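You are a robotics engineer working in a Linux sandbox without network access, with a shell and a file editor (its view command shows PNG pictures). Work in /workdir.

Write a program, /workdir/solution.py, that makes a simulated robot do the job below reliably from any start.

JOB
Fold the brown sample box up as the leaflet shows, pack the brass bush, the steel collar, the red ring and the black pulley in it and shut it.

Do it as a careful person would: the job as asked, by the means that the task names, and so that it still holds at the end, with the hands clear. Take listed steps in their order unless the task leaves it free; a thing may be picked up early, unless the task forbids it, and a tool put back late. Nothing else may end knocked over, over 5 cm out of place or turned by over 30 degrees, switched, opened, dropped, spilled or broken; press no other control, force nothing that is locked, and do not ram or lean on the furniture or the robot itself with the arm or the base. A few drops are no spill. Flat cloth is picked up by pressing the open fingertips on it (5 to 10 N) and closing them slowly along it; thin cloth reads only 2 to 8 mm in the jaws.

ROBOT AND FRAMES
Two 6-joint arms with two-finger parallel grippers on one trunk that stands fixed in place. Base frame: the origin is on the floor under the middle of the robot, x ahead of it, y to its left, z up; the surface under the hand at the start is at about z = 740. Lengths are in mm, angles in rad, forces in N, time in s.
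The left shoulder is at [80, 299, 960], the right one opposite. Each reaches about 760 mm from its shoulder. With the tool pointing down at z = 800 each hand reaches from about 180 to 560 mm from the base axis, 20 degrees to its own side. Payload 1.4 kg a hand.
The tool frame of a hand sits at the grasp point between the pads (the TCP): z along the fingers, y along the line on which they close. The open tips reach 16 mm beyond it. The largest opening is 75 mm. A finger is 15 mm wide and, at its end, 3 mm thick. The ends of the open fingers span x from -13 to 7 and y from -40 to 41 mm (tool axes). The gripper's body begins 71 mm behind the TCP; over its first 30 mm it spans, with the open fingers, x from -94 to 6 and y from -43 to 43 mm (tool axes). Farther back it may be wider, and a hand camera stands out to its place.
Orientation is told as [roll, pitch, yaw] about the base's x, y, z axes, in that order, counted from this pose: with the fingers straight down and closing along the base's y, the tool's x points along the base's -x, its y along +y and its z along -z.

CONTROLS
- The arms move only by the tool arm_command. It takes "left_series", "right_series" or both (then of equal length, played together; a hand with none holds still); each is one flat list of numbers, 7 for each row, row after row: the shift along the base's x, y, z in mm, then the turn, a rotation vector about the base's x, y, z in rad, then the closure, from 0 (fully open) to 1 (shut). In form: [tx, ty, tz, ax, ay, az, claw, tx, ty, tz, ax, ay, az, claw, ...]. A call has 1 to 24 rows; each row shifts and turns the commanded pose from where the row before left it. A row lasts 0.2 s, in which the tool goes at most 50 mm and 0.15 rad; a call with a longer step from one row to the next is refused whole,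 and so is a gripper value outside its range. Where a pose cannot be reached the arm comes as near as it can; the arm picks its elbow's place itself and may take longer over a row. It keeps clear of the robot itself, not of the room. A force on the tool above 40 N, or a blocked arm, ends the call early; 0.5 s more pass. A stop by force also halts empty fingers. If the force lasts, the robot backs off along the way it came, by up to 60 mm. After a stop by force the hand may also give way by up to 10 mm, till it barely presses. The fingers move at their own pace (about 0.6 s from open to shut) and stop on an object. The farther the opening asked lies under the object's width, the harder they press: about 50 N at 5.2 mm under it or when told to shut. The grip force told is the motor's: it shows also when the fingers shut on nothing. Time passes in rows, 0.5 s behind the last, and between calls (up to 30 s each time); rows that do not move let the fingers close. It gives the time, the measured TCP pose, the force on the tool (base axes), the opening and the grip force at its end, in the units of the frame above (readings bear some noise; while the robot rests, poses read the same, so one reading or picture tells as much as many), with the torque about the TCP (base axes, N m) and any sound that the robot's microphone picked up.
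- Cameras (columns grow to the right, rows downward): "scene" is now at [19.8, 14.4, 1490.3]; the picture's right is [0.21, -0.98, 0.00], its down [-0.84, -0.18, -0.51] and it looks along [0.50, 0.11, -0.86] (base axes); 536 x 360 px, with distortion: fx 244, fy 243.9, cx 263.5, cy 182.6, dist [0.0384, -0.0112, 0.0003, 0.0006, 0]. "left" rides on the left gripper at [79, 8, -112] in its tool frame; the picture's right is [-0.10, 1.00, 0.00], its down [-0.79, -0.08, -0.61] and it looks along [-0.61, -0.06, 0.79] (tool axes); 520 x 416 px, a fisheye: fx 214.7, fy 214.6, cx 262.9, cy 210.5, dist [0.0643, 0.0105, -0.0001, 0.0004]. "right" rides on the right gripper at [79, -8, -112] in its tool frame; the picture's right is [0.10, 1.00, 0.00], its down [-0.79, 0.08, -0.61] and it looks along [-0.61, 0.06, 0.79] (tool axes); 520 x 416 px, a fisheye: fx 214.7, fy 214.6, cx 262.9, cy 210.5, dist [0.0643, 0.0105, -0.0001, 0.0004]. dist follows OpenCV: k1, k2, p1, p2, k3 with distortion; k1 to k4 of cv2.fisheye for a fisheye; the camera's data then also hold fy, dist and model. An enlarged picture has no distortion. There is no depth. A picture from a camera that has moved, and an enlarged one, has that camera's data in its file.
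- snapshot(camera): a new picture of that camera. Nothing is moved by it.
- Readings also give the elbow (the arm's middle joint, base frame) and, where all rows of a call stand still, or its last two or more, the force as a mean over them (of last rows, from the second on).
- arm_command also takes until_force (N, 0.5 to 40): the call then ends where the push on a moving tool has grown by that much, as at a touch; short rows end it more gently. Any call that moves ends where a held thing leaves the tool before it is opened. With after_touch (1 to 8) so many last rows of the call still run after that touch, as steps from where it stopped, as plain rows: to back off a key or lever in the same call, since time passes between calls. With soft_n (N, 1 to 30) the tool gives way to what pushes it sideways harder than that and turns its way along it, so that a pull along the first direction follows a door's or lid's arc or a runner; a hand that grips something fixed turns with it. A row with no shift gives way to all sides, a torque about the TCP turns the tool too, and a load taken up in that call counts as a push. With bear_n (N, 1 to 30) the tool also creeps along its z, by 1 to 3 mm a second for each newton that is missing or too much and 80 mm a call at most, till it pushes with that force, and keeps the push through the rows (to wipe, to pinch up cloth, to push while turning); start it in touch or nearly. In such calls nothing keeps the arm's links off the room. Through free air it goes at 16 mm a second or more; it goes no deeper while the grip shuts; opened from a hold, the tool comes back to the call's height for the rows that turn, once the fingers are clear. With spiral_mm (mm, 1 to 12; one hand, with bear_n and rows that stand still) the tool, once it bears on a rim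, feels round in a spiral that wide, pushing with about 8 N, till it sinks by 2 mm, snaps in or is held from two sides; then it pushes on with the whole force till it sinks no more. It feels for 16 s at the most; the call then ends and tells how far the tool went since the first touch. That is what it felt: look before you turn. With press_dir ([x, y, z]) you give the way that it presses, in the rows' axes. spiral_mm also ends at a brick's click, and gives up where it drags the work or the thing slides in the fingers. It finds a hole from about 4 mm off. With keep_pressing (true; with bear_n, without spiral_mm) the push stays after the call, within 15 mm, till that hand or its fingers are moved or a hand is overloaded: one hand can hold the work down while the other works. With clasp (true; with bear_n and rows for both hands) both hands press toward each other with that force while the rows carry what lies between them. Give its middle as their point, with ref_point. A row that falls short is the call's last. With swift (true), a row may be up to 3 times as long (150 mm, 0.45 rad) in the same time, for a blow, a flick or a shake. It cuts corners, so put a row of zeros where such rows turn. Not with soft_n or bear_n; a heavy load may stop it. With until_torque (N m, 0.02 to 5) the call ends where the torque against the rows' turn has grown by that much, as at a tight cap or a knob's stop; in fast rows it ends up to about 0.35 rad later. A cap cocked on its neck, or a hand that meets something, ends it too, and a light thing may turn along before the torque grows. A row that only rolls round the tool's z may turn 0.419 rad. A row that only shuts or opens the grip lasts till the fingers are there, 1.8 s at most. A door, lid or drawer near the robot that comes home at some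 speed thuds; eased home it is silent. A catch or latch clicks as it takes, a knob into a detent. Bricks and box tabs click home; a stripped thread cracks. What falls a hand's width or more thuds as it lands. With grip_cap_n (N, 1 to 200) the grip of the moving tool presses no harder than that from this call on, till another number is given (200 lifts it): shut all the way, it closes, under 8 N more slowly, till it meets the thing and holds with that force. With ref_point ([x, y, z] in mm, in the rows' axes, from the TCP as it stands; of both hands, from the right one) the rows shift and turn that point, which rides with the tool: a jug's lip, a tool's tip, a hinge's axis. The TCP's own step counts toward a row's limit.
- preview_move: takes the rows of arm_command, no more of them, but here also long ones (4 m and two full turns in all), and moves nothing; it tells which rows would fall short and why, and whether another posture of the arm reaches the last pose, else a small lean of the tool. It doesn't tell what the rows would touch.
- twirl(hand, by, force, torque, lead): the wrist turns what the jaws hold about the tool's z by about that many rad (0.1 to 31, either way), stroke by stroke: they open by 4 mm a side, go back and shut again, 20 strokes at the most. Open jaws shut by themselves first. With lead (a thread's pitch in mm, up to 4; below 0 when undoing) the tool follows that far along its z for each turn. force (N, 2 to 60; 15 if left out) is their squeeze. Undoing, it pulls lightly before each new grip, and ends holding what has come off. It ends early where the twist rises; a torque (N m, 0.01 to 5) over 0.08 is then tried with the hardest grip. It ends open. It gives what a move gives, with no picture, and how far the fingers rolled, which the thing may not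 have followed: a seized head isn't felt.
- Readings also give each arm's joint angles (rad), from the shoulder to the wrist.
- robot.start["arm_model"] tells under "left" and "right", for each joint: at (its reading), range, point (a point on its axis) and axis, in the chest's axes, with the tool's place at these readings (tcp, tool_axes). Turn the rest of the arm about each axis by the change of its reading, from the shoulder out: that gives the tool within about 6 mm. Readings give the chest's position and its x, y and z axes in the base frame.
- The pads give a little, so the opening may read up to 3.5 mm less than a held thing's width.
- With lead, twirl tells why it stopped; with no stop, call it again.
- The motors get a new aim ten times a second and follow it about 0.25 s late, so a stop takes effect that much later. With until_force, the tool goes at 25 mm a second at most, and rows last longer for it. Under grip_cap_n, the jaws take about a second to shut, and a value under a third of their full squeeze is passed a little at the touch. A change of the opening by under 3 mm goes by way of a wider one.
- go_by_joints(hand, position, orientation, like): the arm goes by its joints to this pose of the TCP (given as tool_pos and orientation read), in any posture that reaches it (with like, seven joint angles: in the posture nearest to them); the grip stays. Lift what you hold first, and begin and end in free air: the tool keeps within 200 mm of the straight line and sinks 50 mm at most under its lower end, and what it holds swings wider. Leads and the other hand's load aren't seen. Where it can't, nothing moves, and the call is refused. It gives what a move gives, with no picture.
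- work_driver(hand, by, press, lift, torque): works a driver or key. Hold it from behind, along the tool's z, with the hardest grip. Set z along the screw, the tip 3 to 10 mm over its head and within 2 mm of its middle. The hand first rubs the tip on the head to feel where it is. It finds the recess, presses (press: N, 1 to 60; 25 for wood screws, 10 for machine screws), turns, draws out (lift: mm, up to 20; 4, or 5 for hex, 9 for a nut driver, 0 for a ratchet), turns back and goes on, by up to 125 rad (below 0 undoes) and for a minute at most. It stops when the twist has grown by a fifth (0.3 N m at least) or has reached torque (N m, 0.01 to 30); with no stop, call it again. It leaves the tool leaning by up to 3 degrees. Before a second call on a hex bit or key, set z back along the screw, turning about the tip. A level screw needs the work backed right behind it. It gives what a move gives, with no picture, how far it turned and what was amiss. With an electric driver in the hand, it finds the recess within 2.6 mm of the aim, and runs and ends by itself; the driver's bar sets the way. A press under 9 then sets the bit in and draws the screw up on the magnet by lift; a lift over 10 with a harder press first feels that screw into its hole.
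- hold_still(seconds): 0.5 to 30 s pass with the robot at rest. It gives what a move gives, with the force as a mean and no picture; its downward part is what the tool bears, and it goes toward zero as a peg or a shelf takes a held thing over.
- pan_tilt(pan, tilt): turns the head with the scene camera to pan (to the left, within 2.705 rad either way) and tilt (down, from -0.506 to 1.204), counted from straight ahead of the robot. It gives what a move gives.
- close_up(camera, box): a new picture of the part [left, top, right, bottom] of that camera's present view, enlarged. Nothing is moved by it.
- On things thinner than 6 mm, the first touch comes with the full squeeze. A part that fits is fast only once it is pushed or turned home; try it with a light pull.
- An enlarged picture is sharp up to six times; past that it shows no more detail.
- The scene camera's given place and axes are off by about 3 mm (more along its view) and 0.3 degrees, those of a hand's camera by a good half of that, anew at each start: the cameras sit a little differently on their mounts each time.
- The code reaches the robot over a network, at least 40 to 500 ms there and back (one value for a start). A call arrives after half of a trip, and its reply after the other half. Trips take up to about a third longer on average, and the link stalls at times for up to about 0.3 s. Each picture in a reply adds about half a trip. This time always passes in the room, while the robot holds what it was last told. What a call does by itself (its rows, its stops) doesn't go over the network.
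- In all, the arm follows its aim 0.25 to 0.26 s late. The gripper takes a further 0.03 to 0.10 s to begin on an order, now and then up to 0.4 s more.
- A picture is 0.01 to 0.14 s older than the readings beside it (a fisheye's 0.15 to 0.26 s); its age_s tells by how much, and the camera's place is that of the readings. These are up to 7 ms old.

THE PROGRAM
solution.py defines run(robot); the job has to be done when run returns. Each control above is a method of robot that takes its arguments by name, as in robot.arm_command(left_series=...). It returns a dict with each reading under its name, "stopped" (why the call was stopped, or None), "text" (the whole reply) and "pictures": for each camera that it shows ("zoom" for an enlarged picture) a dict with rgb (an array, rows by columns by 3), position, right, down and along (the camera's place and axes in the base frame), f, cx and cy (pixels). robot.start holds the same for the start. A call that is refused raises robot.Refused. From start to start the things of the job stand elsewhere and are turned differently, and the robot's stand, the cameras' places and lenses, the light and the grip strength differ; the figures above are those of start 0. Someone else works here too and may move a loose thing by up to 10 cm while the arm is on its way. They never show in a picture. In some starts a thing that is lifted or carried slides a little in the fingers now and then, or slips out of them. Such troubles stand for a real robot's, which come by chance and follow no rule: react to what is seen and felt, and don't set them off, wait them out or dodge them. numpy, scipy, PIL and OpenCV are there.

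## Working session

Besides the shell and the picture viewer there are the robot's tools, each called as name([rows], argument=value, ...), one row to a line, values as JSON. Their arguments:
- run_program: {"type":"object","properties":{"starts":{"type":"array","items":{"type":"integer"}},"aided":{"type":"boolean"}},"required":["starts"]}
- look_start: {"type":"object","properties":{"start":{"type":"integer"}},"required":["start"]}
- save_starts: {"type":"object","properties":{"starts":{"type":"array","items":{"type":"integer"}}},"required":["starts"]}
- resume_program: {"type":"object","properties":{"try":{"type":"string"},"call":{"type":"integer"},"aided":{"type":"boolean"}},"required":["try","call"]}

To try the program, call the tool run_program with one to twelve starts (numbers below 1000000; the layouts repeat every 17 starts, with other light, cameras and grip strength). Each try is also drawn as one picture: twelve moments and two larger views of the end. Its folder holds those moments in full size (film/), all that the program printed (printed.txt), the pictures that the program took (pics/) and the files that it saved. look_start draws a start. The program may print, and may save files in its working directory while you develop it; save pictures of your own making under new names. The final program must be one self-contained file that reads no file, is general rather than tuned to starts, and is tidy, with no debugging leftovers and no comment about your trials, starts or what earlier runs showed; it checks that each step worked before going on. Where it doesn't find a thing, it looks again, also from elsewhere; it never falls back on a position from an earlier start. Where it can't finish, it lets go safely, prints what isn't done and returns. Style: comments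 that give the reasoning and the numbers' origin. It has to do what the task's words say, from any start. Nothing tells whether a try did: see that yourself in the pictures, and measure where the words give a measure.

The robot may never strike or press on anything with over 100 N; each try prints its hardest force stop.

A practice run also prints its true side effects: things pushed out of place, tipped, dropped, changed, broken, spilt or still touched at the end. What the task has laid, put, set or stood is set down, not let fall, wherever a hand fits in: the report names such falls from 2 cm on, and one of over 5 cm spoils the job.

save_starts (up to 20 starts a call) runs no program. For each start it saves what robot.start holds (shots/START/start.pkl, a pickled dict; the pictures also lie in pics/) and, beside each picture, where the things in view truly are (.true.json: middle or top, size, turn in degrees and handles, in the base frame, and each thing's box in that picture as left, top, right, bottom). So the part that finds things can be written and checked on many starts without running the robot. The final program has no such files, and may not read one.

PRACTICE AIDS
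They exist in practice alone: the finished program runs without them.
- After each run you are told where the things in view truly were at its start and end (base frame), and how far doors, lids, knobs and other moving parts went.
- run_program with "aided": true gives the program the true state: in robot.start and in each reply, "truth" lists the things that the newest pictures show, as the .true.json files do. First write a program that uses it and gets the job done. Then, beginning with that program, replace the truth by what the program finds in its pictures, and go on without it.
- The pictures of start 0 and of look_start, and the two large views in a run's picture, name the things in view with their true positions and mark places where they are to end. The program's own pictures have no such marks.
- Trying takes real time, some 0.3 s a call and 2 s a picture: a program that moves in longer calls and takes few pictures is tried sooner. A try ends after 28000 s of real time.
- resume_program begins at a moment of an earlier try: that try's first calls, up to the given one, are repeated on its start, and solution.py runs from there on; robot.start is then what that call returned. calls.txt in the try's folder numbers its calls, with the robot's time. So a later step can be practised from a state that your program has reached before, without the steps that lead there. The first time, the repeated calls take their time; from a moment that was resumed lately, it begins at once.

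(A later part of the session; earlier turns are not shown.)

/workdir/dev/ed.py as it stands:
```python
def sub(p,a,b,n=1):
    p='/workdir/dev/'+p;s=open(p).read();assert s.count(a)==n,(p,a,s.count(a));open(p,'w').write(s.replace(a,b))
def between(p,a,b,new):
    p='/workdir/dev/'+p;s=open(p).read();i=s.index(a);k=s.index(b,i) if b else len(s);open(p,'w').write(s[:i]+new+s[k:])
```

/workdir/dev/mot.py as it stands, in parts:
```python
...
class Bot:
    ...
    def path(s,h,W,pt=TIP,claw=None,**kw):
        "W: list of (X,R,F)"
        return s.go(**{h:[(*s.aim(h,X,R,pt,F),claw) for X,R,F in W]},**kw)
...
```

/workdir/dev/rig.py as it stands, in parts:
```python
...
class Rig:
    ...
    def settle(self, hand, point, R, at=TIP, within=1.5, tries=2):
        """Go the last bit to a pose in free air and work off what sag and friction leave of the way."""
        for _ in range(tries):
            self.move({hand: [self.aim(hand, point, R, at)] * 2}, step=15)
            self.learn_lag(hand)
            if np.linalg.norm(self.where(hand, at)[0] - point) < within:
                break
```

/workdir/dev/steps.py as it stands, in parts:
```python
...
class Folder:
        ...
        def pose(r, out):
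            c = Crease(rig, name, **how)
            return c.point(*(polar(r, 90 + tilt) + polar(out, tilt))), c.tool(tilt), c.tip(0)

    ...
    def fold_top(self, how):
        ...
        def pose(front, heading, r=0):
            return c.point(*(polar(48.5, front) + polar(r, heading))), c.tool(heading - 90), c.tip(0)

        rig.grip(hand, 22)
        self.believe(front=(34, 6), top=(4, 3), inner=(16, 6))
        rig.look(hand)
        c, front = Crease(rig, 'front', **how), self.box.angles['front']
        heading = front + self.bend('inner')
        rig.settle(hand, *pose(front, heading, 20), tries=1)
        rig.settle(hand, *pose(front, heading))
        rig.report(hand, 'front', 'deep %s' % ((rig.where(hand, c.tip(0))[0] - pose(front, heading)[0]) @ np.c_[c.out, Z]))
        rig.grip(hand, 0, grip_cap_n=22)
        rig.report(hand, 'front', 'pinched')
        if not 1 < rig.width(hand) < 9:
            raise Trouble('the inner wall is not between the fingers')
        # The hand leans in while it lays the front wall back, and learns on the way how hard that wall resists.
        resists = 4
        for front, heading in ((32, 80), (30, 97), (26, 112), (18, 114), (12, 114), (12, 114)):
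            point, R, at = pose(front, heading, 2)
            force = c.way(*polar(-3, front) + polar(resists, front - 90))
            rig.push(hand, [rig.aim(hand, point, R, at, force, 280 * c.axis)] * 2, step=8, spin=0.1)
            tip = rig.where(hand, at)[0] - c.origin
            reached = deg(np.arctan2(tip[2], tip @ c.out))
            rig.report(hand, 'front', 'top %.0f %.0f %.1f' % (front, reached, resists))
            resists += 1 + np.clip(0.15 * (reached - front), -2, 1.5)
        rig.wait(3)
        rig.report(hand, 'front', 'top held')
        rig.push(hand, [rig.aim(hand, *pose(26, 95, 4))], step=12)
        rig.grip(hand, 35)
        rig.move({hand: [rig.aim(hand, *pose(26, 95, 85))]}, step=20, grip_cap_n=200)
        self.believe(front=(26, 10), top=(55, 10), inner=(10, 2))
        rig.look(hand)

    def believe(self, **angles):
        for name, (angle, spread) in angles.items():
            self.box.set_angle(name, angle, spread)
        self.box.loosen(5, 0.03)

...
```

resume_program(try="085_start116", call=269, aided=true)

```text
start 116: the program ran to its end; ended at 497 s after 42 calls; force stops 0; side effects: sample box lid is still touched; picture: runs/086_start116/film.png
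truly, at the start (base frame, mm): brown sample box middle [423.0, 72.0, 741.0], turned -178.0 degrees; brass bush middle [537.0, 364.0, 750.0], turned 80.0 degrees; brown sample box inside top [423.0, 71.0, 743.0], turned -178.0 degrees; steel collar middle [529.0, -229.0, 748.0], turned -144.0 degrees; red ring middle [476.0, -354.0, 749.0], turned 84.0 degrees; black pulley middle [382.0, 372.0, 749.0], turned -6.0 degrees; brown sample box right back ear middle [311.0, -32.0, 741.0], turned to 0.0 degrees (shut 90.0, open 0.0); brown sample box right lid wing middle [326.0, -131.0, 741.0], turned to 0.0 degrees (shut 90.0, open 0.0); brown sample box back wall middle [427.0, -28.0, 741.0], turned to -0.0 degrees (shut 90.0, open 0.0); brown sample box lid middle [431.0, -124.0, 741.0], turned to 0.0 degrees (shut 90.0, open 0.0); brown sample box right front ear middle [303.0, 170.0, 741.0], turned to -0.0 degrees (shut 90.0, open 0.0); brown sample box inner wall middle [416.0, 227.0, 741.0], turned to 0.0 degrees (shut 90.0, open 0.0); brown sample box wall top middle [418.0, 200.0, 741.0], turned to -0.0 degrees (shut 90.0, open 0.0); brown sample box right side middle [307.0, 68.0, 741.0], turned to 0.0 degrees (shut 90.0, open 0.0); brown sample box front wall middle [419.0, 173.0, 741.0], turned to -0.0 degrees (shut 90.0, open 0.0); brown sample box lid flap middle [434.0, -215.0, 741.0], turned to 0.0 degrees (shut 90.0, open 0.0)
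truly, at the end (base frame, mm): brown sample box middle [410.0, 125.0, 742.0], turned 179.0 degrees; brass bush middle [298.0, 393.0, 750.0], turned 127.0 degrees; brown sample box inside top [410.0, 123.0, 743.0], turned 179.0 degrees; steel collar middle [370.0, -347.0, 748.0], turned -101.0 degrees; red ring middle [476.0, -354.0, 749.0], turned 84.0 degrees; black pulley middle [399.0, 411.0, 749.0], turned 1.0 degrees; brown sample box lid flap middle [405.0, -162.0, 742.0], turned to 0.4 degrees (shut 90.0, open 0.0); brown sample box wall top middle [411.0, 199.0, 790.0], turned to 80.0 degrees (shut 90.0, open 0.0); brown sample box lid middle [406.0, -71.0, 741.0], turned to 0.7 degrees (shut 90.0, open 0.0); brown sample box inner wall middle [411.0, 195.0, 767.0], turned to 99.1 degrees (shut 90.0, open 0.0); brown sample box front wall middle [411.0, 202.0, 766.0], turned to 89.5 degrees (shut 90.0, open 0.0); brown sample box right front ear middle [348.0, 200.0, 766.0], turned to 89.6 degrees (shut 90.0, open 0.0); brown sample box left front ear middle [474.0, 197.0, 766.0], turned to 89.6 degrees (shut 90.0, open 0.0); brown sample box right lid wing middle [301.0, -72.0, 742.0], turned to 0.4 degrees (shut 90.0, open 0.0); brown sample box left lid wing middle [512.0, -76.0, 742.0], turned to 0.3 degrees (shut 90.0, open 0.0); brown sample box right side middle [318.0, 127.0, 766.0], turned to 88.7 degrees (shut 90.0, open 0.0)
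truly, parts that move: brown sample box right back ear turns from 90 (shut) to 0 (open) degrees: 0 at the start, -1.9 to 135.2 on the way, 76.4 at the end; brown sample box right lid wing turns from 90 (shut) to 0 (open) degrees: 0 at the start, 0 to 0.4 on the way, 0.4 at the end; brown sample box back wall turns from 90 (shut) to 0 (open) degrees: -0 at the start, -2.5 to 2.4 on the way, -0 at the end; brown sample box lid turns from 90 (shut) to 0 (open) degrees: 0 at the start, 0 to 2.6 on the way, 0.7 at the end; brown sample box right front ear turns from 90 (shut) to 0 (open) degrees: -0 at the start, -1.8 to 137.1 on the way, 89.6 at the end; brown sample box inner wall turns from 90 (shut) to 0 (open) degrees: 0 at the start, 0 to 110.2 on the way, 99.1 at the end; brown sample box wall top turns from 90 (shut) to 0 (open) degrees: -0 at the start, -0.1 to 97.3 on the way, 80 at the end; brown sample box right side turns from 90 (shut) to 0 (open) degrees: 0 at the start, 0 to 135.8 on the way, 88.7 at the end
```

```bash
cd /workdir; cat > dev/fl.sh <<'E'
#!/bin/bash
for d in /workdir/runs/$1*; do echo "## $d"; sed 's/  look //; s/ z[0-2] tilt0//; s/M \[[^]]*\]//; s/ be[+-]=[0-9.()]*//g; s/ front w/ w/' $d/log.txt | grep -E "${2:-.}" | cut -c1-${3:-170}; done
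E
chmod +x dev/fl.sh; dev/fl.sh 086
```

```text
## /workdir/runs/086_start116
resumed 0.37 /workdir/runs/085_start116/state.pkl call 269
{'camera': array([-1., -0., -0.]), 'along': 0, 'pitch': 20}
left 0.95 174 d0 #272 t437 box 395,135,180 (true 409,125,179) fr=32(32) to=5(5) in=21(22) s+=77(77) fe+=77(77) s-=79(80) fe-=77(78)
    275 deep [ 0.3 -1.2] w21.9 g0 F [0.2 0.6 0. ]  fe+=77.4 in=22.5 to=5.3 fr=31.5 fe-=78.0
    276 pinched w3.0 g25 F [-1.4  1.   2.1]  fe+=77.4 in=16.1 to=13.0 fr=31.4 fe-=78.0
    277 top 32 32 4.0 w3.8 g26 F [0.2 0.9 4.4]  fe+=77.4 in=24.2 to=27.3 fr=31.6 fe-=78.0
    278 top 30 32 4.9 w3.8 g26 F [0.4 1.2 4.5]  fe+=77.4 in=25.9 to=43.3 fr=30.6 fe-=78.0
    279 top 26 27 6.2 w3.8 g26 F [ 0.  -0.3  3.8]  fe+=77.4 in=27.4 to=62.6 fr=24.8 fe-=78.0
    280 top 18 22 7.4 w3.8 g26 F [-0.8  0.2  8.1]  fe+=77.4 in=27.1 to=70.7 fr=18.9 fe-=78.0
    281 top 12 16 8.9 w3.8 g26 F [-0.6 -0.3  9.6]  fe+=77.4 in=27.6 to=75.2 fr=14.0 fe-=78.0
    282 top 12 13 10.5 w3.8 g26 F [0.4 0.1 8.9]  fe+=77.4 in=27.6 to=77.2 fr=12.0 fe-=78.0
    283 top held w3.8 g26 F [0.2 0.3 7.5]  fe+=77.4 in=27.3 to=77.7 fr=11.8 fe-=78.0
left 0.97 194 d0 #287 t459 box 394,143,180 (true 410,125,179) fr=25(26) to=63(43) in=9(17) s+=78(77) fe+=77(77) s-=80(80) fe-=77(78)
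left 0.99 181 d0 #289 t462 box 394,141,180 (true 410,125,179) fr=28(26) to=60(43) in=10(17) s+=77(77) fe+=77(77) s-=80(80) fe-=77(78)
    290 [-23.  56.  30.  25.  -0.   4.] [-15.  54.] [39. 24.] w62.1 g1 F [1.7 3.1 6.5]  fe+=104.4 in=30.1 to=65.7 s+=76.7 fr=71.1 fe-=101.3
    291 [-29.  52.  25.  21.   2.   6.] [-25.  51.] [29. 21.] w62.1 g1 F [0.7 2.6 5.4]  fe+=119.2 in=30.1 to=65.1 s+=80.9 fr=81.5 fe-=115.7
    292 [-29.  48.  25.  17.   0.  12.] [-27.  47.] [27. 16.] w62.6 g3 F [-1.3  0.3 11.9]  fe+=128.1 in=30.1 to=65.5 s+=85.4 fr=87.3 fe-=124.1
    293 [-30  48   2  29   3   7] [-33.  48.] [-2. 28.] w37.3 g2 F [1.5 1.7 6.3]  fe+=133.3 in=30.6 to=66.9 s+=90.3 fr=90.0 fe-=128.5
    294 [-28.  57.   2.  35.   4.   0.] [-34.  58.] [-5. 35.] w37.5 g2 F [-2.8  2.9  0.9]  fe+=96.1 in=28.4 to=55.3 s+=82.4 fr=88.0 fe-=93.0
    295 [-30.  46.   2.  28.   1.  10.] [-29.  35.] [ 4. 17.] w37.5 g1 F [ 1.3 -1.1  3.2]  fe+=89.3 in=42.1 to=84.8 s+=88.4 fr=87.0 fe-=89.4
    296 [-24.  25.   3.  25.   2.   4.] [-30.  23.] [-5. 23.] w25.4 g2 F [ 0.1 -0.4  3.2]  fe+=89.5 in=49.7 to=97.3 s+=90.0 fr=88.4 fe-=89.5 s-=90.0
    297 [-24  12   4  12   0   4] [-30.  14.] [-1. 13.] w28.6 g1 F [-0.7 -1.1  3.9]  fe+=89.5 in=55.4 to=97.2 s+=90.0 fr=88.6 fe-=89.5 s-=90.0
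    299 low [-8. 15.] w8.4 g61 F [ 2.1 -3.   3.1]  fe+=89.6 in=110.2 to=70.0 s+=88.3 fr=90.0 fe-=89.6
    301 drag 8 14.0 w8.9 g21 F [-1.3 -0.4  8.1]  fe+=89.6 in=109.8 to=70.3 s+=88.3 fr=90.0 fe-=89.6
    303 drag 20 11.7 w8.9 g21 F [ 0.1 -0.3 15.9]  fe+=89.6 in=108.2 to=72.0 s+=88.4 fr=89.9 fe-=89.6
    305 drag 26 10.0 w8.9 g21 F [-0.4  1.  20.4]  fe+=89.6 in=102.9 to=77.4 s+=88.7 fr=89.8 fe-=89.6
   > 306 heard: click, click
    307 drag 30 8.5 w8.9 g22 F [ 0.4  0.2 26.2]  fe+=89.6 in=99.9 to=80.5 s+=88.7 fr=89.8 fe-=89.6
left 1.00 202 d0 #311 t496 box 396,135,180 (true 410,125,179) fr=88(90) to=80(80) in=100(99) s+=89(89) fe+=89(90) s-=89(90) fe-=90(90)
END #311 t496 box 396,135,180 (true 410,125,179) fr=88(90) to=80(80) in=100(99) s+=89(89) fe+=89(90) s-=89(90) fe-=90(90)
```

```bash
cd /workdir; python3 - <<'E'
import sys;sys.path.insert(0,'dev')
from ed import *
sub('steps.py','rig.settle(hand, *pose(front, heading))','rig.settle(hand, *pose(front, heading, -2))')
sub('steps.py','point, R, at = pose(front, heading, 2)','point, R, at = pose(front, heading)')
sub('steps.py','self.believe(front=(26, 10), top=(55, 10), inner=(10, 2))','self.believe(front=(26, 10), top=(48, 12), inner=(15, 3))')
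E
for s in 114 115; do grep -E "pulley" runs/085_start$s/log.txt | tail -22 | cut -c1-90 | grep '!!' | paste -sd' '; done; sed -n '/!! 576/,+12p' runs/085_start111/log.txt | cut -c1-110;  grep -E "collar" runs/085_start111/log.txt | head -8| cut -c1-110; sed -n 1,22p runs/085_start118/log.txt | grep pulley | cut -c1-110
```

```text
  !! 545 black pulley left 1.00   !! 609 black pulley left 0.60   !! 612 black pulley scene 0.70   !! 613 black pulley left 0.41   !! 614 black pulley right 0.52   !! 616 black pulley scene 0.71   !! 617 black pulley left 0.68   !! 618 black pulley right 0.64   !! 620 black pulley left 0.55   !! 622 black pulley scene 0.70   !! 623 black pulley left 0.47   !! 624 black pulley right 0.63   !! 626 black pulley scene 0.70   !! 627 black pulley left 0.54   !! 628 black pulley right 0.65   !! 628 TROUBLE not found: black pulley @ fill:213 survey:70
  !! 495 black pulley left 1.00   !! 558 black pulley left 0.60   !! 561 black pulley scene 0.68   !! 562 black pulley left 0.41   !! 563 black pulley right 0.56   !! 565 black pulley scene 0.68   !! 566 black pulley left 0.68   !! 567 black pulley right 0.62   !! 569 black pulley left 0.50   !! 571 black pulley scene 0.70   !! 572 black pulley left 0.63   !! 573 black pulley right 0.59   !! 575 black pulley scene 0.66   !! 576 black pulley left 0.54   !! 577 black pulley right 0.68   !! 577 TROUBLE not found: black pulley @ fill:213 survey:70
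  !! 576 steel collar right 0.72
    576 part steel collar right None err None true z (8.0, 0)
  !! 576 the steel collar is not where it was
  look scene 0.99 233 d0 #579 t978 box 387,6,181 (true 384,13,183 z1 tilt0) fr=88(90) to=74(81) in=103(98) ba=
  !! 579 steel collar scene 0.72
  look left 1.00 154 d0 #580 t978 box 388,6,181 (true 384,13,183 z1 tilt0) fr=88(90) to=74(81) in=103(98) ba=2
  !! 580 steel collar left 0.63
  look right 0.99 244 d0 #581 t978 box 388,6,181 (true 384,13,183 z1 tilt0) fr=88(90) to=74(81) in=103(98) ba=
  !! 581 steel collar right 0.57
  look scene 0.97 229 d0 #583 t983 box 388,6,181 (true 384,13,183 z1 tilt0) fr=88(90) to=74(81) in=103(98) ba=
  !! 583 steel collar scene 0.72
  look left 0.96 234 d0 #584 t983 box 388,6,181 (true 384,13,183 z1 tilt0) fr=88(90) to=74(81) in=103(98) ba=2
  !! 584 steel collar left 0.63
  !! 2 steel collar scene 0.92
    2 part steel collar scene [ 607.9 -276.2   -0. ] err [2.9 0.8] true z (8.0, 0)
  !! 3 steel collar left 0.62
  !! 4 steel collar right 0.96
    4 part steel collar right [ 607.1 -280.6   -0. ] err [ 2.1 -3.6] true z (8.0, 0)
  !! 30 steel collar right 0.96
    30 part steel collar right [ 598.7 -279.3    0. ] err [-6.3 -2.3] true z (8.0, 0)
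    33 ground -1.8 steel collar w63.8 g0 F [-3.  -0.1  7.7] M [0.2 0.8 0.4] 
  !! 2 black pulley scene 0.98
    2 part black pulley scene [227.5 269.1   0. ] err [-4.5 -1.9] true z (9.0, 0)
  !! 9 black pulley left 0.54
    9 part black pulley left None err None true z (9.0, 0)
  !! 9 the black pulley is not where it was
```

```bash
cd /workdir; wc -l dev/core.py dev/rig.py dev/steps.py dev/parts.py dev/shut.py
```

```text
  481 dev/core.py
  191 dev/rig.py
  580 dev/steps.py
  281 dev/parts.py
  266 dev/shut.py
 1799 total
```

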